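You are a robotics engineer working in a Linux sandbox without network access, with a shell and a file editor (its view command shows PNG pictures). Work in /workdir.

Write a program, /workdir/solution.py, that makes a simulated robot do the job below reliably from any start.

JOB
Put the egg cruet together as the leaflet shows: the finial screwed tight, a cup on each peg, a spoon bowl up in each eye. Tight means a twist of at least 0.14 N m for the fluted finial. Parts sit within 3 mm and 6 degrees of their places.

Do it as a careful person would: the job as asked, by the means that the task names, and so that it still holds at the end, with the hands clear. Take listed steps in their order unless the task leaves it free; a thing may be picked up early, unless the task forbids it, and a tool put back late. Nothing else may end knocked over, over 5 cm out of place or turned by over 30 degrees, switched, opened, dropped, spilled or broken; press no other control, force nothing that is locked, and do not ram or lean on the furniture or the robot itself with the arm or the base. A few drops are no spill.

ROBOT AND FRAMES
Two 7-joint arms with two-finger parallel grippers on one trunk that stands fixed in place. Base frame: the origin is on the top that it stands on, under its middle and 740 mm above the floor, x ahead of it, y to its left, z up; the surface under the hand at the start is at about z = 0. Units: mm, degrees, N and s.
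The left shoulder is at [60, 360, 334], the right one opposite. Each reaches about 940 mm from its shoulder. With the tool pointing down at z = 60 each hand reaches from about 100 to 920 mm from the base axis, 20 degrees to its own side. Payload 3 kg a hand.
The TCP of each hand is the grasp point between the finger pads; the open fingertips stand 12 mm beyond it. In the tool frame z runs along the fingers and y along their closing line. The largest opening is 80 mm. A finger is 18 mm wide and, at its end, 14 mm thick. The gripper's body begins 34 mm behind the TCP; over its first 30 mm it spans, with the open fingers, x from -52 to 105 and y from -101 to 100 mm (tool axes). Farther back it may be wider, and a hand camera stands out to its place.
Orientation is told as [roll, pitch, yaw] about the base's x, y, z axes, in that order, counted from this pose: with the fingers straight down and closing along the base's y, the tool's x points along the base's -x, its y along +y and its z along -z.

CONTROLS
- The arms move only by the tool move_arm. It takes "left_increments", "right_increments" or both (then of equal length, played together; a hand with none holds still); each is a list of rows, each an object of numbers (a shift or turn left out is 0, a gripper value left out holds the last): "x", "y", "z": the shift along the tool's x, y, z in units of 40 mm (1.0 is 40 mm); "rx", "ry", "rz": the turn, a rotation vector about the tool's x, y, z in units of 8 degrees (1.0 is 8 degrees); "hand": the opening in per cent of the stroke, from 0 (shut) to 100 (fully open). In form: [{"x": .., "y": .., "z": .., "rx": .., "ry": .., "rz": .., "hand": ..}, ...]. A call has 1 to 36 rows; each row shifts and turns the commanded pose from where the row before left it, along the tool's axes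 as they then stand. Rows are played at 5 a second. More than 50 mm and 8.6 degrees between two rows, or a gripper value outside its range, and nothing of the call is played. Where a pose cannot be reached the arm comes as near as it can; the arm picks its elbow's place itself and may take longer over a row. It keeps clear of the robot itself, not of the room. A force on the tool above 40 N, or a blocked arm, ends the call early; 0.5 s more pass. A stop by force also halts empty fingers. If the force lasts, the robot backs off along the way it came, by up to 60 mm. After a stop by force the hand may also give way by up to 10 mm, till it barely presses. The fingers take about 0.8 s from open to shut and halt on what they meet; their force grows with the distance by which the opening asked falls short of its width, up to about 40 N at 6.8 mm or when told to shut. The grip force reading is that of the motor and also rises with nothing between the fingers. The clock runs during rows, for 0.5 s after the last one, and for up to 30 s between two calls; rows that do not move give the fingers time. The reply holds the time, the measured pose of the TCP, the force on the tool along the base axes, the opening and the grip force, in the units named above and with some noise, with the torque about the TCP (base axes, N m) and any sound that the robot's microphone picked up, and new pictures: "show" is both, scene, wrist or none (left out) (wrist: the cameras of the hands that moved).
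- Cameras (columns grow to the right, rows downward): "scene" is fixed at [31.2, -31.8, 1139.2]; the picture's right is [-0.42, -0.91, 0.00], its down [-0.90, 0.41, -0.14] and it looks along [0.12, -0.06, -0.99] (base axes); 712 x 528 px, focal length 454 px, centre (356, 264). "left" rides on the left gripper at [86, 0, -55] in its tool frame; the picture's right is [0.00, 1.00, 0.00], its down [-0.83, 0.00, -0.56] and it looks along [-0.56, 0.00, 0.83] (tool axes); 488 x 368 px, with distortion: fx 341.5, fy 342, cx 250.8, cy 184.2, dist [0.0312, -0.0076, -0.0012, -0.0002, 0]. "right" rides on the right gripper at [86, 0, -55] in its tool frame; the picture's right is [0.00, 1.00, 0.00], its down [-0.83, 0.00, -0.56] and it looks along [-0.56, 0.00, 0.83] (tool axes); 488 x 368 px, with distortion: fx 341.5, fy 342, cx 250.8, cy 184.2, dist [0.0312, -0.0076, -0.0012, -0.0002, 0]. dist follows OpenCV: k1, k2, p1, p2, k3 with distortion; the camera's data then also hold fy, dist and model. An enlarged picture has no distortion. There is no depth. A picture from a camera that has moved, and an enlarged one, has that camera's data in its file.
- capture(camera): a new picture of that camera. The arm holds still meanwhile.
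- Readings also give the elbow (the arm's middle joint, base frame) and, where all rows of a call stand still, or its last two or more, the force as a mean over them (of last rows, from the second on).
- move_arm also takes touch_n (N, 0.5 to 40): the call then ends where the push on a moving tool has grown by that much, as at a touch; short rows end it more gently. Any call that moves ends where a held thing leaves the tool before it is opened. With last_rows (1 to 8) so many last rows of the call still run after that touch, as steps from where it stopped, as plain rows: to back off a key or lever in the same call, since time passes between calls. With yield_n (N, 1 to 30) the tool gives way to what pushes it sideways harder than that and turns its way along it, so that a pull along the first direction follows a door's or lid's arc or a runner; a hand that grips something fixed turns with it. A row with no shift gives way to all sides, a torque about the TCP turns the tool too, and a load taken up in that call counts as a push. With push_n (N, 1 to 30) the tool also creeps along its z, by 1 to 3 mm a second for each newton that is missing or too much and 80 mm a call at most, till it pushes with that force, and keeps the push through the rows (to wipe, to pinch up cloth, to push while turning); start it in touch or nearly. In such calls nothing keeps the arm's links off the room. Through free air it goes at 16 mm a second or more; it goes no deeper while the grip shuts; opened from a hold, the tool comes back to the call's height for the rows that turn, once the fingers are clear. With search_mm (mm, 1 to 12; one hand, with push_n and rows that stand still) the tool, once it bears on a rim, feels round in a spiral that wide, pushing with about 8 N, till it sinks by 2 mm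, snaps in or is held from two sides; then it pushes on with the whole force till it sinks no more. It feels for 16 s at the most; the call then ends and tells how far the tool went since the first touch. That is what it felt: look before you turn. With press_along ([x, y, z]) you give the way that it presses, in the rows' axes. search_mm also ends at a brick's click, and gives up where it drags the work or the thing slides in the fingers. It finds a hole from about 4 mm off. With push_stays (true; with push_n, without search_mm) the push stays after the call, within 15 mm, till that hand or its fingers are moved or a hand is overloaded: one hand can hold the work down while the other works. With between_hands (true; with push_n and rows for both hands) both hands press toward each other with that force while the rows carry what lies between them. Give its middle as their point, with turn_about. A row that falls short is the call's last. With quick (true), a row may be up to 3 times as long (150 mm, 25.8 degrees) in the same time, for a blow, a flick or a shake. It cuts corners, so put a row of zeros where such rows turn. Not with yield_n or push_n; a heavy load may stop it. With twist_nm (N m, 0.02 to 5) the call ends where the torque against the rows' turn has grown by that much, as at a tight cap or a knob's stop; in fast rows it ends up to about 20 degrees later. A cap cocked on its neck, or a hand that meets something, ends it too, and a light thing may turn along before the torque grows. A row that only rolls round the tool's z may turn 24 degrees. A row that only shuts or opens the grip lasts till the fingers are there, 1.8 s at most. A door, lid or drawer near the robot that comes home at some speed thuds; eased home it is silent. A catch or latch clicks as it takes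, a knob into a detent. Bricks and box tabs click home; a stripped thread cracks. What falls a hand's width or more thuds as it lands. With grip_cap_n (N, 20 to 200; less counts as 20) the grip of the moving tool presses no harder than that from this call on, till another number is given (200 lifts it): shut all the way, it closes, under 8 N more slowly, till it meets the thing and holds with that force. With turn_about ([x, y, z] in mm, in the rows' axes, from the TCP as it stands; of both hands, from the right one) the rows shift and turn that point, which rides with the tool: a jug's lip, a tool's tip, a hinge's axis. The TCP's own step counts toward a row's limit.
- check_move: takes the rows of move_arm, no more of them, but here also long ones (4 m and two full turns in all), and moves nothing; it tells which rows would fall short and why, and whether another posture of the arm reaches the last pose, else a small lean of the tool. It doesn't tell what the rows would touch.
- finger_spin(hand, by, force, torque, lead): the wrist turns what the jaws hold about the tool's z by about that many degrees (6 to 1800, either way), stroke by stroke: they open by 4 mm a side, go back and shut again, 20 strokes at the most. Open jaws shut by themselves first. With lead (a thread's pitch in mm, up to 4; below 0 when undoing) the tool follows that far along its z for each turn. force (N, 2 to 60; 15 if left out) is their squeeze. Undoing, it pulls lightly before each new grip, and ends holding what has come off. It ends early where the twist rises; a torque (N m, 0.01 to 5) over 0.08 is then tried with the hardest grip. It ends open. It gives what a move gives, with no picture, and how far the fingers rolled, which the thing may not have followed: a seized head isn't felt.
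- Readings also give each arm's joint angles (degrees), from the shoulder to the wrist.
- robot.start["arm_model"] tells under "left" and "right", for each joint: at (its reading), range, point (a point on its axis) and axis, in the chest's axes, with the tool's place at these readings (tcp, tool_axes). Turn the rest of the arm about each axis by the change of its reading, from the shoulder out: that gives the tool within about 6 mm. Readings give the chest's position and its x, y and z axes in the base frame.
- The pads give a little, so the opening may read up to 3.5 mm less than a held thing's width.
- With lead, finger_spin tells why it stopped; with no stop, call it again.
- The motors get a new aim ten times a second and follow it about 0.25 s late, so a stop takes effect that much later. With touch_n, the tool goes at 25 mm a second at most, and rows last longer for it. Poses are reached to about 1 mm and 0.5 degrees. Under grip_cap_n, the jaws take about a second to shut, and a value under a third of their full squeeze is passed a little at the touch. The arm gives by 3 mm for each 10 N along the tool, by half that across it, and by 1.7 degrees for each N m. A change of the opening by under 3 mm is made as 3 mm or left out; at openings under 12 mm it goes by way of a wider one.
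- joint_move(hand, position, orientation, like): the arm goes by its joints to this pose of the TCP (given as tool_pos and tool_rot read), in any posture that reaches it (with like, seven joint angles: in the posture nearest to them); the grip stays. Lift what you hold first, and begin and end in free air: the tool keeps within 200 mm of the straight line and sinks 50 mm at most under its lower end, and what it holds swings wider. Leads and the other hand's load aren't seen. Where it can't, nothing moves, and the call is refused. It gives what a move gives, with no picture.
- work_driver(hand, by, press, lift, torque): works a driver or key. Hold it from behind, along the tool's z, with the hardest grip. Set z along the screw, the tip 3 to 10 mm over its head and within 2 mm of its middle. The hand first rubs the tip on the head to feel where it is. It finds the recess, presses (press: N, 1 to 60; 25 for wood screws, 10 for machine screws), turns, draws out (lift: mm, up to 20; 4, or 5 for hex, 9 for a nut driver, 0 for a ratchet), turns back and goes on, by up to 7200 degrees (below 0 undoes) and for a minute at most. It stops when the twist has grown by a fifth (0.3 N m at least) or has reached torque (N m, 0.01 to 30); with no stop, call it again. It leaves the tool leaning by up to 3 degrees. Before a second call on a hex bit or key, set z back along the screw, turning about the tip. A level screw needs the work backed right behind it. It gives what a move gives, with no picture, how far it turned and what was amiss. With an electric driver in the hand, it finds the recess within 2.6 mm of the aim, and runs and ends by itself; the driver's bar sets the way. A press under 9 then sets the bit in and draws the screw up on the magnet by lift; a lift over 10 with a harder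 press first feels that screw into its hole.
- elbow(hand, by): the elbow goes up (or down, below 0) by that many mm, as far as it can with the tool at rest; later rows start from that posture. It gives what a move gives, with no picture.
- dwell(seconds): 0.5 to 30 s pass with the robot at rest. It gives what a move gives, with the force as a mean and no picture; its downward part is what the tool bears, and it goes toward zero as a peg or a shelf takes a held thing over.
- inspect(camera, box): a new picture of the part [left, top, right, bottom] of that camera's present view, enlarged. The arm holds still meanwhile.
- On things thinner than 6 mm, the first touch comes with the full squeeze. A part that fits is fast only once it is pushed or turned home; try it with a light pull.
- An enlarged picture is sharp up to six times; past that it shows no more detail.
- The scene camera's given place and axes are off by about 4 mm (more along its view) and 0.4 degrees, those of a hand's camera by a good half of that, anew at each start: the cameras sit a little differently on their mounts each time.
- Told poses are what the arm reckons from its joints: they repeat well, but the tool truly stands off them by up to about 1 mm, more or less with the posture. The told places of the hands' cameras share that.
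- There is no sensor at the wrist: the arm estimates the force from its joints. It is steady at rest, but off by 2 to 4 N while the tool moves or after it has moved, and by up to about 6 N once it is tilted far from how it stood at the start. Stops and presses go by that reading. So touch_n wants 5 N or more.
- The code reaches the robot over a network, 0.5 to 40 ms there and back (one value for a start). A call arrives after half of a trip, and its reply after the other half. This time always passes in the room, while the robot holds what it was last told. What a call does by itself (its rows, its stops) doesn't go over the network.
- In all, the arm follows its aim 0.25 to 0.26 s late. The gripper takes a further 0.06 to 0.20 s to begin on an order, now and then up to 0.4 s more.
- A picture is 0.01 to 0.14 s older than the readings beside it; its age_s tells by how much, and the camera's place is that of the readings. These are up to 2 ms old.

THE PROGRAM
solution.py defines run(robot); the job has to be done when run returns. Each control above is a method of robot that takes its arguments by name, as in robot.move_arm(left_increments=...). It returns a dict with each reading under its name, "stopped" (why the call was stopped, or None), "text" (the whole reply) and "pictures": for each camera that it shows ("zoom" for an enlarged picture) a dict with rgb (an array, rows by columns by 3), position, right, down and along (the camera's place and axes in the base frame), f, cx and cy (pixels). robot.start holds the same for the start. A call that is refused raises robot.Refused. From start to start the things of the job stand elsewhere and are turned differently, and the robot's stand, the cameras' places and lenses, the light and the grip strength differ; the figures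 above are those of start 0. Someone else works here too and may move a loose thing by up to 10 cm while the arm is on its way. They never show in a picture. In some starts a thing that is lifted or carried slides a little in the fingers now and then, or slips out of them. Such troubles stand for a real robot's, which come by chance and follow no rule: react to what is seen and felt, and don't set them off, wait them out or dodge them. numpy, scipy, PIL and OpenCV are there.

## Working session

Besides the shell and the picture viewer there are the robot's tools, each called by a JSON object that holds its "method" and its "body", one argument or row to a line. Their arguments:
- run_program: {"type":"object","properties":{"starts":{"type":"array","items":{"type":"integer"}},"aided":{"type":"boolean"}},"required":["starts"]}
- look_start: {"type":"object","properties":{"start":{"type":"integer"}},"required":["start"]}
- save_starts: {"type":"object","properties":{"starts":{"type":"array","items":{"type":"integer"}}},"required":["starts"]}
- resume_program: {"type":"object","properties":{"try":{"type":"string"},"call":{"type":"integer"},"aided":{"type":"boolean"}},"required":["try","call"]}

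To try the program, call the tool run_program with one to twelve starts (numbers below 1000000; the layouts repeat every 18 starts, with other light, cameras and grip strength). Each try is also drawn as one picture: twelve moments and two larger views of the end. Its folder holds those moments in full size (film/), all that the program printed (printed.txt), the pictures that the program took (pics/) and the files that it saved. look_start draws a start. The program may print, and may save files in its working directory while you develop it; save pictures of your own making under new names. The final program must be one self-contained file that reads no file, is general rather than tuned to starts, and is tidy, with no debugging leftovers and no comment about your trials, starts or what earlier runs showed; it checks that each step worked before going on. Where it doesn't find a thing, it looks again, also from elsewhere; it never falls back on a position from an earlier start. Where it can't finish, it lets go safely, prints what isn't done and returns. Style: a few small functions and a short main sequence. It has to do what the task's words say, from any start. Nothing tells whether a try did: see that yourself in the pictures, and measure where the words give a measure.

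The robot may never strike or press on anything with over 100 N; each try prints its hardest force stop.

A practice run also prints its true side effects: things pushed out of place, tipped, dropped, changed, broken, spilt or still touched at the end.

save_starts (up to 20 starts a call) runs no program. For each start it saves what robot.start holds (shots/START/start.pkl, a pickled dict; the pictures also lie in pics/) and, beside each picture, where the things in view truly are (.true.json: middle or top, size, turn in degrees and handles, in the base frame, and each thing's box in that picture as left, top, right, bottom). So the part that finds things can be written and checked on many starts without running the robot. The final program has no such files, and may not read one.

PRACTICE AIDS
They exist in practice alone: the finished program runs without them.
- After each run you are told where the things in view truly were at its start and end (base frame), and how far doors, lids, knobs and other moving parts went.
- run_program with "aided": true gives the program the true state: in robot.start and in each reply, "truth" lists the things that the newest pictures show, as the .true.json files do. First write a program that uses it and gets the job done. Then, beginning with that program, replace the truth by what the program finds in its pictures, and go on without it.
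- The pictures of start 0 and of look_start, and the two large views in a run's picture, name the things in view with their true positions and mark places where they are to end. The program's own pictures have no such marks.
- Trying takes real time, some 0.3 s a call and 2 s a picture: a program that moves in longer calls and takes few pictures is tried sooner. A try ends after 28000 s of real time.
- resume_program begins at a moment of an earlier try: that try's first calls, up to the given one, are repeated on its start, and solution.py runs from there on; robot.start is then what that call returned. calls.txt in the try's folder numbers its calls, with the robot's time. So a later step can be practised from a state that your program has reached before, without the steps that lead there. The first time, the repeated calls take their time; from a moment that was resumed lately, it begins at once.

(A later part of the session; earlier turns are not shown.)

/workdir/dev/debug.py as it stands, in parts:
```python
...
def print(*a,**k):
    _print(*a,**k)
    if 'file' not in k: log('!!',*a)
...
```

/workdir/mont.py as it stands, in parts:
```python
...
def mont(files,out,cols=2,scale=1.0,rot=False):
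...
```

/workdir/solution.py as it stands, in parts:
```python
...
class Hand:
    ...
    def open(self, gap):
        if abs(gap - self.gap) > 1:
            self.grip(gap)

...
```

```bash
cd /workdir; cmp solution.py runs/050_start216/solution.py && echo same; ls runs/050_start218 runs/050_start218/film; python3 -c "
from PIL import Image; print(Image.open('runs/050_start218/film.png').size)"; for d in runs/050_start*; do echo "== $d"; cat $d/printed.txt | cut -c1-220; grep -n "finger_spin" $d/calls.txt | cut -c1-260; done
```

```text
same
runs/050_start218:
calls.txt
film
film.png
pics
printed.txt
solution.py

runs/050_start218/film:
00_0s.png
01_41s.png
02_103s.png
03_155s.png
04_219s.png
05_351s.png
06_494s.png
07_857s.png
08_1001s.png
09_1175s.png
10_1452s.png
11_1686s.png
(1280, 1000)
== runs/050_start216
Trying anew: the right hand did not get through: stopped in row 4 (right hand): the held thing left the tool; the commanded pose is now the measured one
370:370 752.9 s finger_spin
382:382 829.2 s finger_spin
396:396 881.8 s finger_spin
== runs/050_start218
Trying anew: the finial is not where it was seen
Trying anew: the spoon is not in the fingers (opening 0.0 mm)
360:360 727.3 s finger_spin
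374:374 805.5 s finger_spin
388:388 856.9 s finger_spin
== runs/050_start220
275:275 541.3 s finger_spin
287:287 616.3 s finger_spin
301:301 667.0 s finger_spin
== runs/050_start221
317:317 639.2 s finger_spin
329:329 721.7 s finger_spin
341:341 749.9 s finger_spin
== runs/050_start225
326:326 653.8 s finger_spin
338:338 729.8 s finger_spin
352:352 781.3 s finger_spin
== runs/050_start227
260:260 503.4 s finger_spin
271:271 580.5 s finger_spin
283:283 621.5 s finger_spin
== runs/050_start228
275:275 557.7 s finger_spin
290:290 642.6 s finger_spin
== runs/050_start229
Trying anew: the collar is not where it was seen
385:385 796.1 s finger_spin
399:399 875.2 s finger_spin
413:413 917.3 s finger_spin
== runs/050_start230
Trying anew: the spoon is not where it was seen
392:392 792.1 s finger_spin
405:405 876.1 s finger_spin
== runs/050_start233
308:308 610.5 s finger_spin
322:322 688.5 s finger_spin
335:335 735.6 s finger_spin
```

View /workdir/runs/050_start218/film.png

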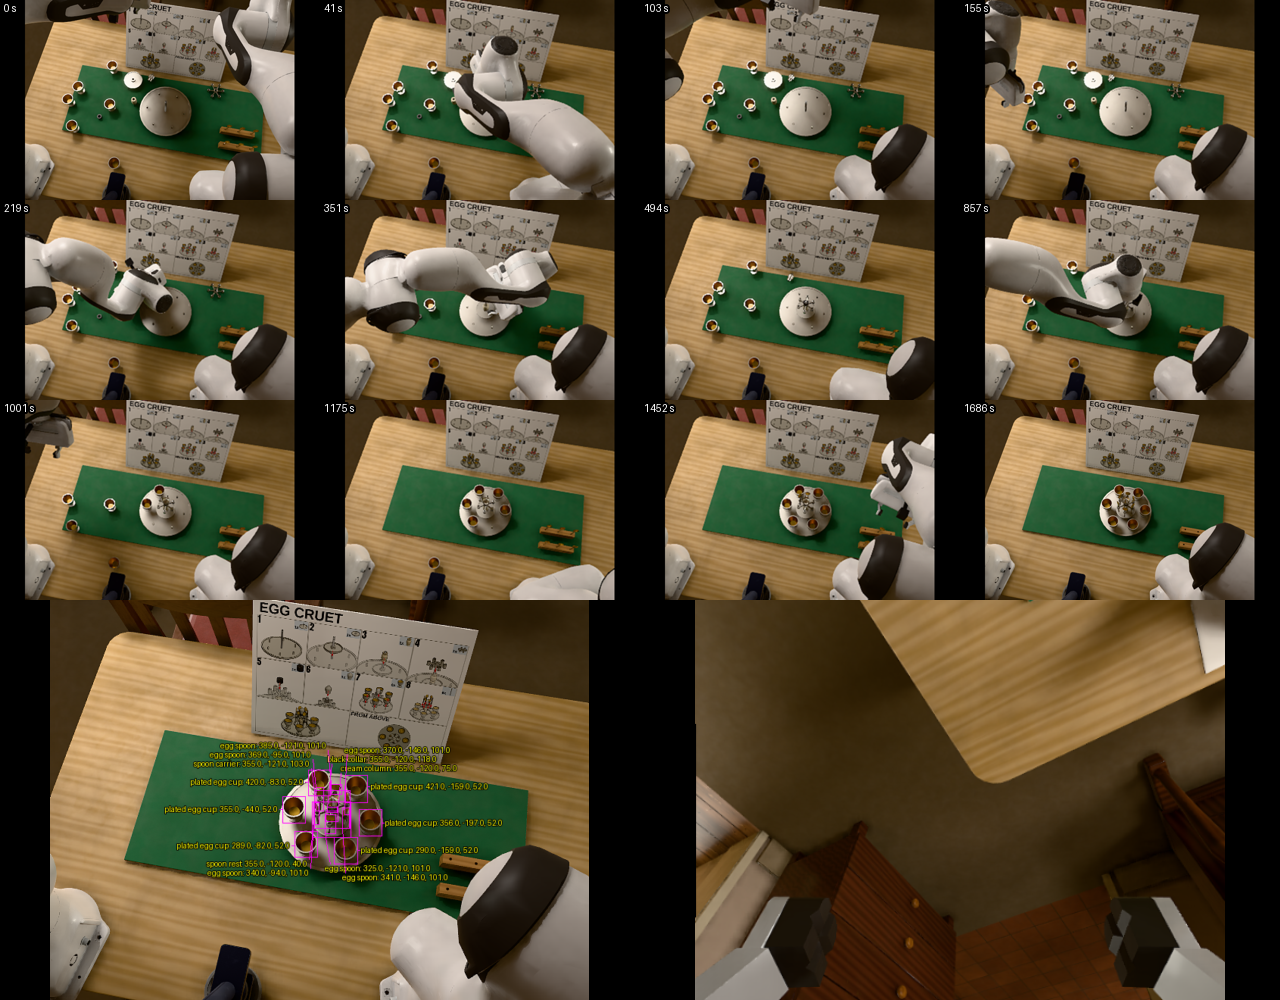

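```bash
cd /workdir && ls runs/050_start218/pics | tail -8; sed -n 386,402p runs/050_start218/calls.txt; ls runs/050_start218/pics | wc -l; ls runs/050_start218/pics | sed -n 150,175p; cat mont.py
```

```text
925_zoom.json
925_zoom.png
927_zoom.json
927_zoom.png
929_zoom.json
929_zoom.png
934_zoom.json
934_zoom.png
386 821.7 s move_arm
387 823.0 s move_arm
388 856.9 s finger_spin
389 857.9 s move_arm
390 859.8 s move_arm
391 860.1 s check_move
392 864.6 s move_arm
393 865.9 s move_arm
394 867.4 s move_arm
395 867.5 s inspect
396 868.7 s check_move
397 876.5 s move_arm
398 877.4 s move_arm
399 878.9 s move_arm
400 878.9 s capture
401 879.6 s check_move
402 884.1 s move_arm
278
529_zoom.png
536_zoom.json
536_zoom.png
547_zoom.json
547_zoom.png
555_zoom.json
555_zoom.png
560_left.json
560_left.png
568_zoom.json
568_zoom.png
580_zoom.json
580_zoom.png
588_zoom.json
588_zoom.png
593_left.json
593_left.png
607_zoom.json
607_zoom.png
620_zoom.json
620_zoom.png
628_zoom.json
628_zoom.png
632_right.json
632_right.png
633_zoom.json
import sys,cv2,numpy as np,glob
def mont(files,out,cols=2,scale=1.0,rot=False):
    ims=[]
    for f in files:
        im=cv2.imread(f) if isinstance(f,str) else f
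        if rot: im=im[::-1,::-1].copy()
        if scale!=1: im=cv2.resize(im,None,fx=scale,fy=scale,interpolation=cv2.INTER_CUBIC if scale>1 else cv2.INTER_AREA)
        if isinstance(f,str): cv2.putText(im,f.split('/')[-1][:-4],(3,12),0,0.42,(0,255,255),1)
        ims.append(im)
    h=max(i.shape[0] for i in ims); w=max(i.shape[1] for i in ims)
    rows=(len(ims)+cols-1)//cols
    M=np.zeros((rows*h,cols*w,3),np.uint8)
    for k,im in enumerate(ims): M[k//cols*h:k//cols*h+im.shape[0],k%cols*w:k%cols*w+im.shape[1]]=im
    cv2.imwrite(out,M)
if __name__=='__main__':
    a=sys.argv[1:]; cols=int(a[0]); scale=float(a[1]); rot=a[2]=='r'
    mont(a[3:],'/workdir/v/m.png',cols,scale,rot)
```

```bash
cd /workdir && python3 - <<'EOF'
import glob,cv2,os
from mont import mont
A=[];B=[]
for d in sorted(glob.glob('runs/050_start*')):
    calls=[l.split() for l in open(d+'/calls.txt') if l[:1].isdigit()]
    pics=[p for p in sorted(glob.glob(d+'/pics/*.png'),key=lambda p:int(os.path.basename(p).split('_')[0])) if not os.path.basename(p).startswith('000')]
    shots=[int(c[0]) for c in calls if c[-1] in('inspect','capture')]
    last=max(int(c[0]) for c in calls if c[-1]=='finger_spin')
    i=next(k for k,s in enumerate(shots) if s>last)
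    print(d,len(shots),len(pics),os.path.basename(pics[i]))
    for L,p in ((A,pics[i]),(B,pics[-1])):
        im=cv2.imread(p)[::-1,::-1].copy(); cv2.putText(im,d[-3:],(4,24),0,0.9,(0,255,255),2); L.append(im)
mont(A,'v/after_tight.png',4,0.8); mont(B,'v/last_zoom.png',4,0.8)
EOF
```

```text
runs/050_start216 128 128 452_zoom.png
runs/050_start218 136 136 443_zoom.png
runs/050_start220 118 118 351_zoom.png
runs/050_start221 127 127 393_zoom.png
runs/050_start225 139 139 406_zoom.png
runs/050_start227 112 112 330_zoom.png
runs/050_start228 117 117 341_zoom.png
runs/050_start229 187 187 470_zoom.png
runs/050_start230 156 156 461_zoom.png
runs/050_start233 123 123 386_zoom.png
```

View /workdir/v/after_tight.png

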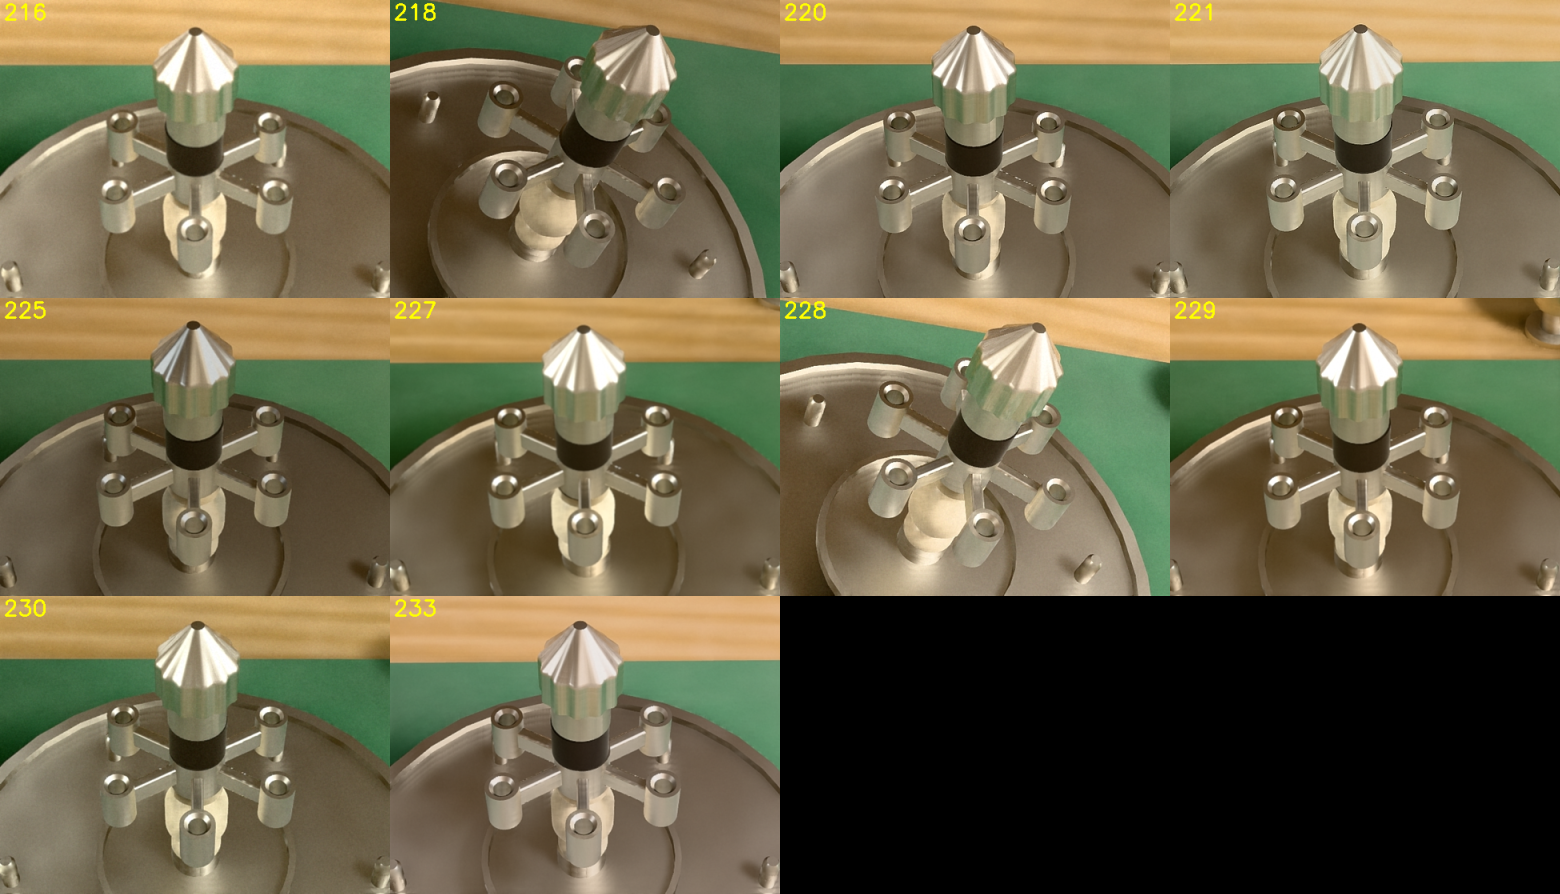

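View /workdir/v/last_zoom.png

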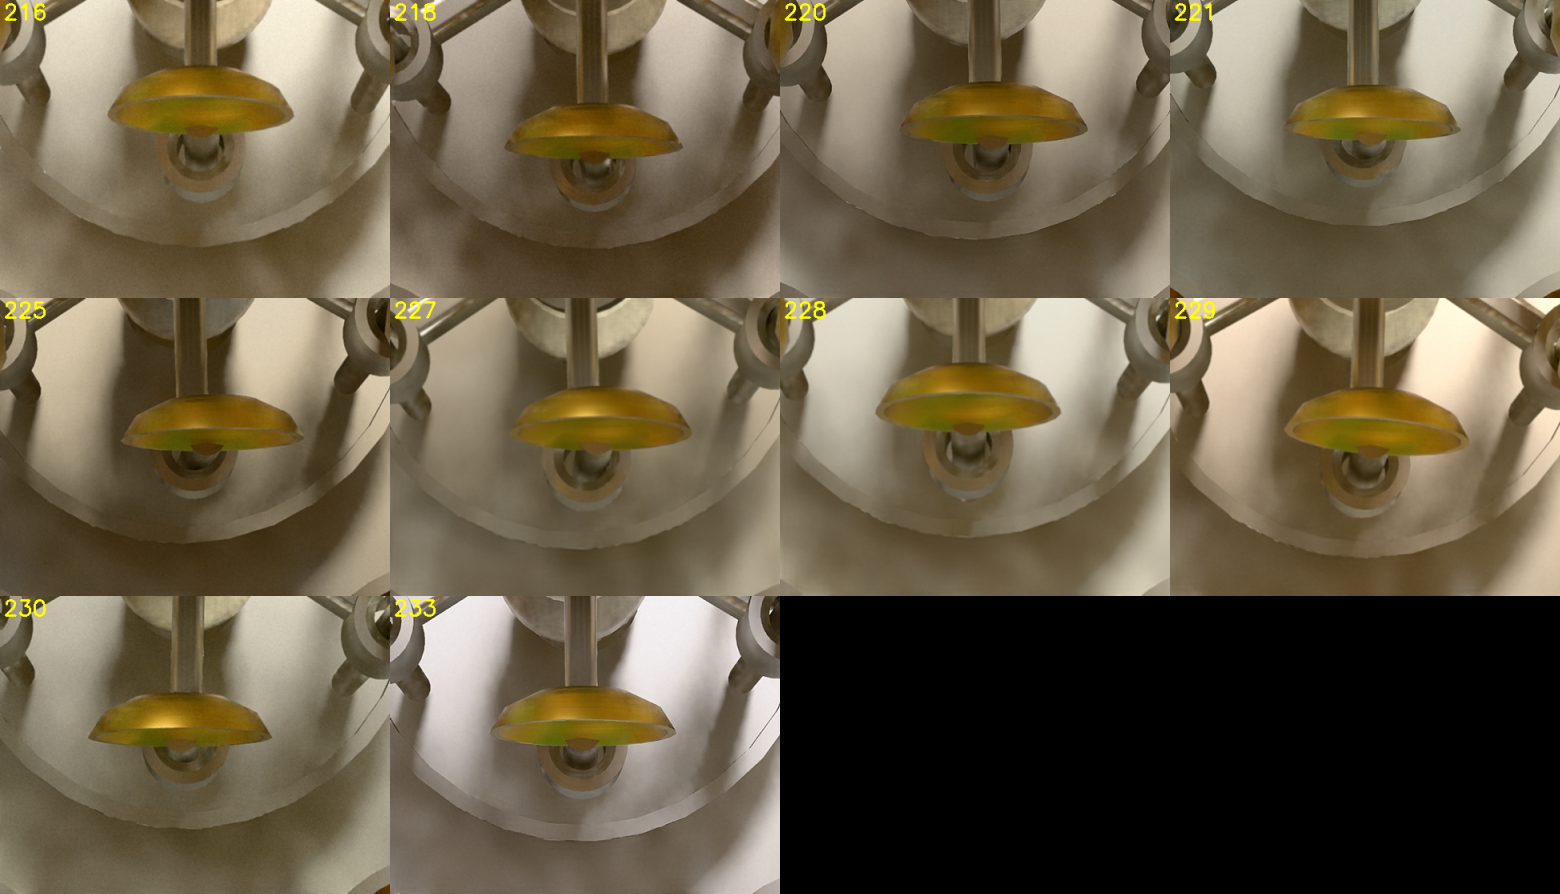

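```bash
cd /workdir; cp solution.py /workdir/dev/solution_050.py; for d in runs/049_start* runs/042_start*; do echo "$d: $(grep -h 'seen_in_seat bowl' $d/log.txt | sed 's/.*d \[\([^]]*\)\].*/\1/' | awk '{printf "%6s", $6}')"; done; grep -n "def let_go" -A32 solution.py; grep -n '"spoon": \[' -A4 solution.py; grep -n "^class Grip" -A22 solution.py
```

```text
runs/049_start198:   -1.1  -6.3   1.2 -10.1   0.3    0.
runs/049_start199:   -0.5   -1.  -0.3  -0.1  -0.6  -1.4
runs/049_start201:     0.  -0.1   0.7  -0.7  -0.2  -7.7
runs/049_start202: 
runs/049_start203:    0.7  -0.3    1.    3.   0.6  -0.1
runs/049_start204:   -1.3  -0.3   1.3   -0.  -2.8   0.2
runs/049_start205:   -2.3  -0.6   0.7   0.8  -0.7   0.2
runs/049_start206:    0.1  -0.1   0.9  -9.9  -0.1   -0.
runs/049_start208:   -1.4  -0.3   1.1  -0.8   0.2   0.1
runs/049_start211:    0.4  -0.9   0.8  -2.3  -0.6  -0.7
runs/049_start213:   -0.2  -0.3   0.4  -1.1  -0.7  -0.4
runs/049_start214:   -0.2   0.1   0.9  -0.4  -1.6   -0.
runs/042_start156:   -0.8  -0.3   1.3   0.2  -0.2   -0.
runs/042_start157: 
runs/042_start158:   -1.3  -1.7  -0.3  -0.2  -0.9  -0.4
runs/042_start159:   -0.4  -0.8   0.1  -0.9    0.  -0.3
runs/042_start160:   -2.2  -0.9   0.7  -0.3  -0.8  -0.6
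runs/042_start161:    1.3   0.5   0.4  -1.6   0.4   0.4
runs/042_start162:   -0.6  -0.2   0.3  -1.2   0.1  -0.7
runs/042_start163:   -1.3  -1.9  -0.1  -0.5  -0.2  -0.4
runs/042_start164:   -0.7  -0.4  -0.3  -0.1  -0.4  -0.1
runs/042_start165:   -1.2  -0.6  -1.1  -0.7  -5.8   0.2
runs/042_start166:   -2.5  -3.8   0.7   -0.  -0.4  -0.2
runs/042_start167:    0.2  -0.3   1.6  -4.6   0.3  -1.2
1422:def let_go(cell, hand, frame=None):
1423-    """Open just enough and rise clear; the thing is then where it was held, or in that frame."""
1424-    thing, hand.held = hand.held, None
1425-    thing.frame = hand.tool @ hand.hold if frame is None else frame
1426-    hand.grip(hand.held_by.released)
1427-    hand.go(raised(hand.tool, HOVER), stride=15)
1428-    cell.open_up(hand)
1429-
1430-
1431-def set_down(cell, hand, goals):
1432-    """Lay the held thing on the board, or stand a spoon in a rack, at one of the goals."""
1433-    if hand.held.kind == "spoon":
1434-        return seat_spoon(cell, hand, goals, SHAPES["hole"], BOARD_TOP + RACK_TOP)
1435-    goal = line_up(cell, hand, goals, 5)
1436-    for _ in range(2):
1437-        hand.move(raised(goal @ inverse(hand.hold), -0.5), stride=3, touch_n=6)
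1438-        if (hand.tool @ hand.hold - goal)[2, 3] < 2:
1439-            break
1440-    let_go(cell, hand, goal)
1441-
1442-
1443-def seat_on_pin(cell, hand, seats, pin_top):
1444-    """Put the held part over the rod or a peg, down to one of the seats; gives that seat."""
1445-    slide = SLIDES.get(hand.held.kind, 0)
1446-    clearance = pin_top - seats[0][2, 3] - slide
1447-    for _ in range(3):
1448-        goal = line_up(cell, hand, [raised(seat, slide) for seat in seats], clearance)
1449-        if lower(hand, goal, clearance):
1450-            let_go(cell, hand)
1451-            return raised(goal, -slide)
1452-        hand.go(raised(hand.tool, clearance + 16 - (hand.tool @ hand.hold)[2, 3] + goal[2, 3]), stride=10)
1453-    raise Trouble(f"the {hand.held.kind} does not go on")
1454-
829:         "spoon": [Grip([shift(1, 0, 102) @ turn("z", side) for side in (90, 270)], 4.7, 9, (15, 30, 0, -15, -30)),
830-                   Grip([shift(z=98) @ turn("z", side) for side in (0, 180)], 19.4, 6, TILTS[:8])]}
831-FOOT_GRIP = Grip([shift(z=1)], 32, 7, (125, -125, 132, -132, 118, -118, 140, -140, 105, -105))
832-RIM_GRIP = Grip([shift(z=21) @ turn("x", side) @ shift(z=31) for side in (90, -90)], 8, 9, (0,))
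833-SPINS = {"carrier": range(0, 360, 60), "spoon": (0,)}
812:class Grip:
813-    """A way to hold a part: the frames between the pads, its width there, and the hand's tilts by preference."""
814-
815-    def __init__(self, frames, width, slack, tilts, lowest=0.0, release=3.2):
816-        self.frames, self.tilts, self.lowest = frames, tilts, lowest
817-        self.width, self.open, self.released = width, width + 2 * slack, width + 2 * release
818-
819-
820-TILTS = (45, 38, 52, 30, 15, 0, -15, -30, -38, -45, -52, 60, -60, 70, 80, -70)
821-STEEP_TILTS = (90, -90, 105, -105, 120, -120, 135, -135)
822-SKEWS = np.array([0, 10, -10, 20, -20])
823-GRIPS = {"rest": [Grip([shift(z=26)], 18.6, 6, (47, 52, 42), DISH_FLOOR)],
824-         "column": [Grip([shift(z=22)], 22, 9, (52, 45, 60, 38, 70, 80))],
825-         "carrier": [Grip([shift(z=9) @ turn("z", 30)], 71, 4.5, TILTS, release=4.5)],
826-         "collar": [Grip([shift(z=8)], 18.6, 9, TILTS)],
827-         "finial": [Grip([shift(z=21)], 25, 9, TILTS)],
828-         "cup": [Grip([shift(z=49)], 43, 8, TILTS)],
829-         "spoon": [Grip([shift(1, 0, 102) @ turn("z", side) for side in (90, 270)], 4.7, 9, (15, 30, 0, -15, -30)),
830-                   Grip([shift(z=98) @ turn("z", side) for side in (0, 180)], 19.4, 6, TILTS[:8])]}
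831-FOOT_GRIP = Grip([shift(z=1)], 32, 7, (125, -125, 132, -132, 118, -118, 140, -140, 105, -105))
832-RIM_GRIP = Grip([shift(z=21) @ turn("x", side) @ shift(z=31) for side in (90, -90)], 8, 9, (0,))
833-SPINS = {"carrier": range(0, 360, 60), "spoon": (0,)}
834-REVERSIBLE = ("column", "carrier", "collar")
```

```bash
cd /workdir && sed -n 1296,1442p solution.py
```

```text
PLAY = {"spoon": ((3, 0, 2, 6, 9, 10), (3, 0.7, 2, 5, 7, 7)),  # spans and slack of parts that may also skew in the grip
        "carrier": ((5, 0, 5, 5, 10, 8), (3, 0.3, 3, 3, 4, 5))}


def choose_plan(cell, things, goals, bound, grips=None):
    """The best plan for any of the things that the arm's own check agrees with, or None; goes over the thing."""
    for _ in range(8):
        best = Plan(cost=bound)
        for thing in things:
            if best.cost > 2.5:
                plan = plan_transfer(cell.scene, cell.hands, thing, goals, best.cost, grips)
                best = plan if plan.thing else best
        if not best.thing:
            break
        if cell.approach(best.hand, best.pick, HOVER, gap=best.grip.open):
            return best
    return None


def gripped(hand):
    return max(1.5, hand.held_by.width - 5) < hand.gap < hand.held_by.width + 3


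def check_grip(hand):
    if not gripped(hand):
        raise Trouble(f"the {hand.held.kind} is not in the fingers (opening {hand.gap} mm)")


def take(cell, plan):
    """From above the thing: look, go down, grip it and lift it."""
    hand, thing, known = plan.hand, plan.thing, plan.thing.frame
    cell.open_up(hand)
    if not cell.confirm(hand, thing):
        hand.refused.append(plan.pick.tool)
        raise Trouble(f"the {thing.kind} is not where it was seen")
    tool = thing.frame @ inverse(known) @ plan.pick.tool
    if np.linalg.norm(untwist(inverse(tool) @ plan.pick.tool)[3:]) > 20:
        raise Trouble(f"the {thing.kind} has turned")
    if cell.scene.space().round_hand(tool, plan.grip.open) < 0.5:
        raise Trouble(f"there is no room for the fingers at the {thing.kind}")
    hand.open(plan.grip.open)
    hand.go(raised(tool, HOVER - 10), rest=0)
    if not hand.move(tool, stride=20, touch_n=9) and apart(hand.tool, tool) > 2:
        hand.refused.append(plan.pick.tool)
        raise Trouble(f"the fingers met something at the {thing.kind}")
    hand.settle(tool)
    hand.grip(0, SQUEEZE)
    hand.held, hand.hold, hand.held_by, thing.seat = thing, plan.hold, plan.grip, None
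    check_grip(hand)
    hand.go(raised(tool, RACK_TOP + 12 if thing.kind == "spoon" else 25), stride=15)
    check_grip(hand)


def see_held(hand, also=(), caution=1.0):
    """A view of the held thing and its frame: near where it was thought to be, unless it has clearly slid."""
    check_grip(hand)
    shape = hand.held.shape
    view = hand.look(np.vstack([apply(hand.tool @ hand.hold, shape.hull), *also]), 8)
    frame, pivot = view.tool @ hand.hold, view.tool
    reach = 15 if hand.held.kind == "column" else 6
    spans, slack = (reach, 0, reach, 0, 12, 0), (3, 0.3, 3, 0.7, 4, 0.7)
    if hand.held.kind in PLAY:
        pivot = pivot @ turn("y", np.degrees(np.arctan2(hand.hold[0, 2], hand.hold[2, 2])))
        spans, slack = PLAY[hand.held.kind]
    usual = refine([view], shape, frame, pivot, np.divide(slack, 5 * caution), reach=1.2)
    slid = locate([view], shape, frame, pivot, spans, slack, 1.0, 4)
    deeper = abs((slid.frame - usual.frame)[:3, 3] @ view.camera[:3, 2])
    doubt = caution * (0.1 * abs(usual.evidence) + 6) + shape.spacing * (deeper / 2) ** 3
    fit = slid if slid.evidence > usual.evidence + doubt or slid.share > max(usual.share + 0.28, 0.6) else usual
    return view, fit.frame if fit.share > LEAST_SHARE[hand.held.kind] - 0.1 else frame


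def measure_hold(hand, caution=1.0):
    view, frame = see_held(hand, caution=caution)
    hand.hold = inverse(view.tool) @ frame


def gauge_spoon(cell, hand, seat):
    """Measure how the spoon sits in the fingers where its handle shows best: over the bare board, near the seat."""
    eye, board = (inverse(hand.hold) @ hand.mount)[:3, 3], cell.scene.one("board").frame
    places = np.array(list(product((0, 60, -60, 110), (-168, 168), range(-120, 121, 30))))
    tools = [shift(*apply(board, (x, y, 0))) @ turn("z", heading(seat[:, 0]) + yaw) @ shift(*eye * 110 / eye[2])
             @ inverse(hand.hold) for x, y, yaw in places]
    detours = np.abs(places[:, 2]) / 60 + [apart(tool, hand.tool) / 200 for tool in tools]
    for _ in range(3):
        stop = best_stop(hand, cell.scene.space(hand.held), tools, hand.gap, detours, (0,))
        if stop.tool is not None and cell.approach(hand, stop, 0, 100):
            return measure_hold(hand, 0.2)
    measure_hold(hand)


def line_up(cell, hand, goals, clearance):
    """Bring the held thing right over one of the goals, just clear of its pin; gives that goal."""
    for _ in range(6):
        space = cell.scene.space(hand.held)
        stop = plan_place(space, hand, hand.held.kind, hand.held_by, hand.hold, goals)
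        if stop.tool is None:
            raise Trouble(f"there is no way to place the {hand.held.kind} as it is held")
        if cell.approach(hand, stop, clearance + 16, 100):
            goal = stop.tool @ hand.hold
            if hand.held.kind != "spoon":
                measure_hold(hand)
            tool = goal @ inverse(hand.hold)
            if space.round_hand(tool, hand.held_by.released) > 1 and apart(tool, stop.tool) < 15:
                hand.settle(raised(tool, clearance + 6))
                return goal
    raise Trouble(f"the {hand.held.kind} could not be lined up")


def lower(hand, goal, clearance):
    """Let the held thing down over its pin until it rests; tells whether it came down all the way."""
    tool, searches = goal @ inverse(hand.hold), 0
    while searches < 3:
        before = hand.tool[2, 3] - tool[2, 3]
        hand.move(raised(tool, -3), stride=5, touch_n=12)
        check_grip(hand)
        height = hand.tool[2, 3] - tool[2, 3]
        if height > 2.5 and (height > clearance - 4 or height > before - 3):
            hand.move(hand.aim, rest=3, push_n=10, search_mm=5, press_along=(-hand.tool[2, :3]).tolist())
            height, searches = hand.tool[2, 3] - tool[2, 3], searches + 1
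        if height <= min(7, clearance / 2 + 0.5) or height > clearance - 2:
            return height < clearance - 1.5
        tool = shift(*hand.tool[:2, 3] - tool[:2, 3]) @ tool
    return False


def let_go(cell, hand, frame=None):
    """Open just enough and rise clear; the thing is then where it was held, or in that frame."""
    thing, hand.held = hand.held, None
    thing.frame = hand.tool @ hand.hold if frame is None else frame
    hand.grip(hand.held_by.released)
    hand.go(raised(hand.tool, HOVER), stride=15)
    cell.open_up(hand)


def set_down(cell, hand, goals):
    """Lay the held thing on the board, or stand a spoon in a rack, at one of the goals."""
    if hand.held.kind == "spoon":
        return seat_spoon(cell, hand, goals, SHAPES["hole"], BOARD_TOP + RACK_TOP)
    goal = line_up(cell, hand, goals, 5)
    for _ in range(2):
        hand.move(raised(goal @ inverse(hand.hold), -0.5), stride=3, touch_n=6)
        if (hand.tool @ hand.hold - goal)[2, 3] < 2:
            break
    let_go(cell, hand, goal)
```

```bash
cd /workdir && grep -n "spoon\|bowl\|eye" runs/049_start206/log.txt | cut -c1-200 | sed -n 1,60p; sed -n 60,130p dev/debug.py
```

```text
102:[524 1026s] choose_plan spoon [ 313. -265.   64.] left cost 0.3 | (314 -265 109) yaw 0 tilt 45 -> (368 3 173) yaw -120 tilt 45 cpu 1
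103:[526 1028s]   sees bowl d [ 0.1 -0.2  0.   1.1 -0.4  0.1] share 0.80 shown 1.00 ev 26 (312.9 -265.1 9.0) ln 1.2
106:[538 1047s]   see_held spoon d [3.  0.2 0.2 0.  0.1 0.7] share 0.75 shown 0.87 ev 29 (468.5 -181.5 118.7) ln 0.2
107:[538 1047s] gauge_spoon (468 -180 218) yaw -120 tilt 44 (468.3 -181.8 118.8) ln 0.1 cpu 2
109:[546 1060s]   see_held spoon d [ 0.3 -0.1  0.3 -0.2  1.3 -0.2] share 0.68 shown 0.87 ev 25 (370.8 7.2 117.9) ln 1.5
110:[546 1060s]   ways_to_socket eye d [-0.2 -0.1 -0.  -0.   0.   0. ] share 0.64 shown 0.68 ev 20 (369.8 5.4 95.5) ln 0.0
113:[548 1064s]   see_held spoon d [ 0.2 -0.1  1.   0.2  0.3 -0.5] share 0.68 shown 0.86 ev 24 (370.5 6.0 99.4) ln 0.5
114:[548 1064s]   ways_to_socket eye d [-0.2  0.2  0.  -0.   0.  -0. ] share 0.69 shown 0.55 ev 19 (369.8 5.6 95.5) ln 0.0
116:[553 1074s]   seen_in_seat bowl d [ 0.4 -0.3  0.   0.1  1.4  0.1] share 0.84 shown 1.00 ev 29 (370.2 6.4 45.5) ln 1.4
117:[558 1084s] choose_plan spoon [ 312. -315.   64.] left cost 0.9 | (313 -315 109) yaw 0 tilt 29 -> (383 -20 174) yaw 179 tilt 29 cpu 1
118:[560 1086s]   sees bowl d [-0.1  0.2  0.   0.  -0.5  0.3] share 0.79 shown 1.00 ev 28 (312.5 -315.0 9.0) ln 0.5
121:[571 1106s]   see_held spoon d [ 0.1  0.2  0.  -0.2 -1.8  0.2] share 0.78 shown 0.88 ev 40 (316.2 -189.3 119.1) ln 1.8
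122:[571 1106s] gauge_spoon (317 -188 219) yaw 179 tilt 29 (316.1 -189.1 118.9) ln 1.8 cpu 3
124:[579 1118s]   see_held spoon d [ 0.3  0.   0.4 -0.2  1.2 -0.1] share 0.69 shown 0.88 ev 34 (387.0 -21.0 118.0) ln 1.3
125:[579 1118s]   ways_to_socket eye d [ 0.  -0.1 -0.   0.   0.   0. ] share 0.53 shown 0.72 ev 13 (384.7 -20.8 95.5) ln 0.0
128:[581 1122s]   see_held spoon d [ 0.9 -0.  -2.   0.1  0.7  0. ] share 0.67 shown 0.88 ev 31 (385.9 -20.6 115.3) ln 0.8
129:[581 1122s]   ways_to_socket eye d [ 0.3 -0.1  0.   0.   0.  -0. ] share 0.51 shown 0.71 ev 12 (385.0 -20.8 95.5) ln 0.0
132:[583 1127s]   see_held spoon d [ 0.1 -0.  -0.4  0.1 -0.7 -0.3] share 0.66 shown 0.88 ev 30 (383.7 -20.5 98.3) ln 0.8
133:[583 1127s]   ways_to_socket eye d [ 0.1  0.2 -0.  -0.   0.   0. ] share 0.55 shown 0.53 ev 11 (384.8 -20.5 95.5) ln 0.0
135:[588 1136s]   seen_in_seat bowl d [-0.4 -0.2  0.   0.6  2.  -0.1] share 0.82 shown 1.00 ev 30 (387.2 -21.1 45.6) ln 2.1
136:[598 1158s] choose_plan spoon [ 312. -365.   64.] right cost 0.7 | (314 -365 109) yaw 0 tilt 45 -> (340 3 173) yaw -60 tilt 45 cpu 1
137:[600 1160s]   sees bowl d [ 0.6  0.   0.   0.4 -0.9  0. ] share 0.78 shown 1.00 ev 25 (313.1 -365.1 9.0) ln 1.0
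140:[612 1177s]   see_held spoon d [-0.   0.1  0.8 -0.4 -1.2 -0.5] share 0.68 shown 0.83 ev 22 (409.0 -181.6 119.4) ln 1.4
141:[612 1177s] gauge_spoon (409 -181 218) yaw -60 tilt 44 (409.3 -181.3 119.9) ln 1.4 cpu 2
143:[620 1189s]   see_held spoon d [-0.2  0.3  0.9 -0.1 -0.1  1.3] share 0.71 shown 0.83 ev 24 (339.7 5.4 118.8) ln 0.1
144:[620 1189s]   ways_to_socket eye d [-0.1 -0.2 -0.  -0.  -0.   0. ] share 0.70 shown 0.68 ev 24 (339.8 5.5 95.5) ln 0.0
147:[622 1193s]   see_held spoon d [-0.2  0.1  0.5 -0.1  0.5  0.4] share 0.69 shown 0.82 ev 23 (339.3 6.1 99.2) ln 0.5
148:[622 1193s]   ways_to_socket eye d [-0.1 -0.1 -0.  -0.  -0.   0. ] share 0.70 shown 0.61 ev 22 (339.9 5.6 95.5) ln 0.0
150:[627 1203s]   seen_in_seat bowl d [0.2 0.5 0.  0.6 0.5 0.9] share 0.85 shown 1.00 ev 29 (340.7 6.5 45.5) ln 0.7
151:[637 1232s] choose_plan spoon [ 253. -265.   64.] left cost 0.9 | (253 -264 113) yaw 89 tilt 14 -> (368 -46 178) yaw -150 tilt 14 cpu 1
152:[639 1233s]   sees bowl d [ 1.2  0.   0.   0.  -1.7 -0.2] share 0.78 shown 1.00 ev 21 (254.4 -265.0 9.0) ln 1.7
155:[650 1253s]   see_held spoon d [ 1.5 -0.3  0.   1.1 -0.2 10.1] share 0.70 shown 0.63 ev 32 (329.0 -169.6 119.0) ln 1.4
156:[650 1253s] gauge_spoon (328 -166 224) yaw -150 tilt 14 (328.8 -169.4 119.3) ln 1.3 cpu 3
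158:[658 1265s]   see_held spoon d [ 0.8 -0.1 -0.7  0.1  2.6  6.3] share 0.62 shown 0.64 ev 26 (373.3 -45.4 117.3) ln 2.7
159:[658 1265s]   ways_to_socket eye d [ 0.2 -0.1 -0.   0.  -0.   0. ] share 0.62 shown 0.82 ev 23 (369.6 -46.6 95.5) ln 0.0
162:[660 1270s]   see_held spoon d [ 0.  -0.1 -0.4  0.  -1.7  0.2] share 0.58 shown 0.62 ev 21 (366.8 -48.4 98.0) ln 1.7
163:[660 1270s]   ways_to_socket eye d [ 0.7 -0.1 -0.  -0.  -0.  -0. ] share 0.53 shown 0.61 ev 11 (370.2 -46.6 95.5) ln 0.0
165:[665 1279s]   seen_in_seat bowl d [-0.9 -1.8 -0.  -0.3  0.2 -9.9] share 0.68 shown 1.00 ev 18 (371.8 -46.6 45.5) ln 0.3
166:[670 1291s] choose_plan spoon [ 252. -315.   64.] left cost 0.2 | (254 -315 109) yaw 0 tilt 45 -> (326 -20 173) yaw 0 tilt 44 cpu 1
167:[672 1292s]   sees bowl d [ 0.  -0.   0.   0.1 -0.7  0.2] share 0.70 shown 1.00 ev 20 (252.7 -315.0 9.0) ln 0.7
170:[684 1310s]   see_held spoon d [ 0.3  0.   1.2 -0.2 -0.9 -0.4] share 0.66 shown 0.82 ev 21 (284.8 -188.6 119.6) ln 0.9
171:[684 1310s] gauge_spoon (285 -187 218) yaw 0 tilt 44 (285.0 -188.4 119.9) ln 0.9 cpu 3
173:[692 1321s]   see_held spoon d [-0.2  0.   0.7 -0.2  0.6 -0.1] share 0.76 shown 0.84 ev 28 (322.8 -21.3 118.5) ln 1.0
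174:[692 1321s]   ways_to_socket eye d [-0.6 -1.4 -0.   0.  -0.   0. ] share 0.66 shown 0.67 ev 21 (324.1 -21.5 95.5) ln 0.0
177:[694 1326s]   see_held spoon d [-0.1  0.1  0.7 -0.1 -0.2  0.5] share 0.70 shown 0.85 ev 23 (324.7 -20.8 99.0) ln 0.4
178:[694 1326s]   ways_to_socket eye d [-0.4 -1.2 -0.   0.  -0.   0. ] share 0.77 shown 0.61 ev 26 (324.3 -21.4 95.5) ln 0.0
180:[699 1335s]   seen_in_seat bowl d [-1.3 -0.3  0.  -0.1 -0.2 -0.1] share 0.84 shown 1.00 ev 27 (323.6 -20.6 45.5) ln 0.2
181:[708 1354s] choose_plan spoon [ 252. -365.   64.] right cost 1.8 | (254 -365 108) yaw 0 tilt 52 -> (340 -44 173) yaw 59 tilt 52 cpu 1
182:[710 1356s]   sees bowl d [ 0.6  0.1  0.   0.7 -1.  -0.1] share 0.72 shown 1.00 ev 20 (253.2 -364.7 9.0) ln 1.2
185:[722 1374s]   see_held spoon d [-0.1  0.1  1.  -0.5 -1.4 -0.6] share 0.68 shown 0.83 ev 18 (294.2 -189.9 119.6) ln 1.4
186:[722 1374s] gauge_spoon (293 -189 218) yaw 59 tilt 52 (294.2 -189.9 120.5) ln 1.4 cpu 3
188:[730 1386s]   see_held spoon d [-0.1  0.   0.7 -0.  -0.   0.1] share 0.72 shown 0.81 ev 20 (339.5 -45.8 118.8) ln 0.3
189:[730 1386s]   ways_to_socket eye d [ 0.5 -2.3  0.   0.  -0.  -0. ] share 0.41 shown 0.69 ev 4 (339.9 -48.5 95.5) ln 0.0
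192:[732 1391s]   see_held spoon d [-0.   0.1  0.1  0.3  0.2  0.1] share 0.71 shown 0.81 ev 20 (339.4 -48.5 117.7) ln 0.0
193:[732 1391s]   ways_to_socket eye d [ 0.7 -2.5  0.   0.  -0.  -0. ] share 0.50 shown 0.57 ev 8 (340.2 -48.7 95.5) ln 0.0
196:[734 1395s]   see_held spoon d [-0.1 -0.   0.6 -2.3  0.2  0.2] share 0.67 shown 0.80 ev 18 (343.5 -50.5 99.5) ln 2.5
197:[734 1395s]   ways_to_socket eye d [ 0.8 -2.3 -0.  -0.  -0.   0. ] share 0.42 shown 0.53 ev 4 (340.3 -48.6 95.5) ln 0.0
199:[739 1404s]   seen_in_seat bowl d [ 0.3 -0.2 -0.   0.5 -1.6 -0. ] share 0.75 shown 1.00 ev 18 (340.2 -44.5 45.5) ln 1.7
    for name in('move_arm','capture','inspect','check_move','joint_move','finger_spin','dwell'):
        def mk(f,name):
            def g(**k):
                r=f(**k); STATE['calls']+=1; STATE['t']=r.get('time',STATE['t']) or STATE['t']; s='left' if 'left_increments' in k or k.get('hand')=='left' else 'right'
                if r.get('stopped') or r.get('sound') or (name=='move_arm' and 'out of reach' in r['text']):
                    log('  *',name,re.sub(r'the commanded pose.*|the force on the tool |stopped in ','',r.get('stopped') or 'reach')[:90],r.get('sound') or '',r[s+'_tool_pos'],'F',r[s+'_ft_force'],'gap',r[s+'_finger_gap'])
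                return r
            return g
        setattr(robot,name,mk(getattr(robot,name),name))
_run=run
def run(robot):
    np.set_printoptions(suppress=True,linewidth=200); instrument(robot); t=time.time()
    try: _run(robot)
    finally: log('END real %.0f cpu %.0f'%(time.time()-t,time.process_time()))
logged(None,'ways_to_socket',lambda r,*a:'%s seen %s'%(r[0].round(2),r[1].round(2)))
logged(None,'gauge_spoon',lambda r,c,h,s:desc(h.tool)+' '+P(h.tool@h.hold))
logged(None,'finial_gap',lambda r,*a:'%.1f'%r)
logged(Cell,'approach',lambda r,c,h,s,*a:not r and 'refused %s %s'%(h.side,desc(s.tool)))
logged(Hand,'swing_to',lambda r,h,T,q:h.held and 'holding %s %s %s'%(h.held.kind,desc(T),np.degrees(h.angles).round()))
```

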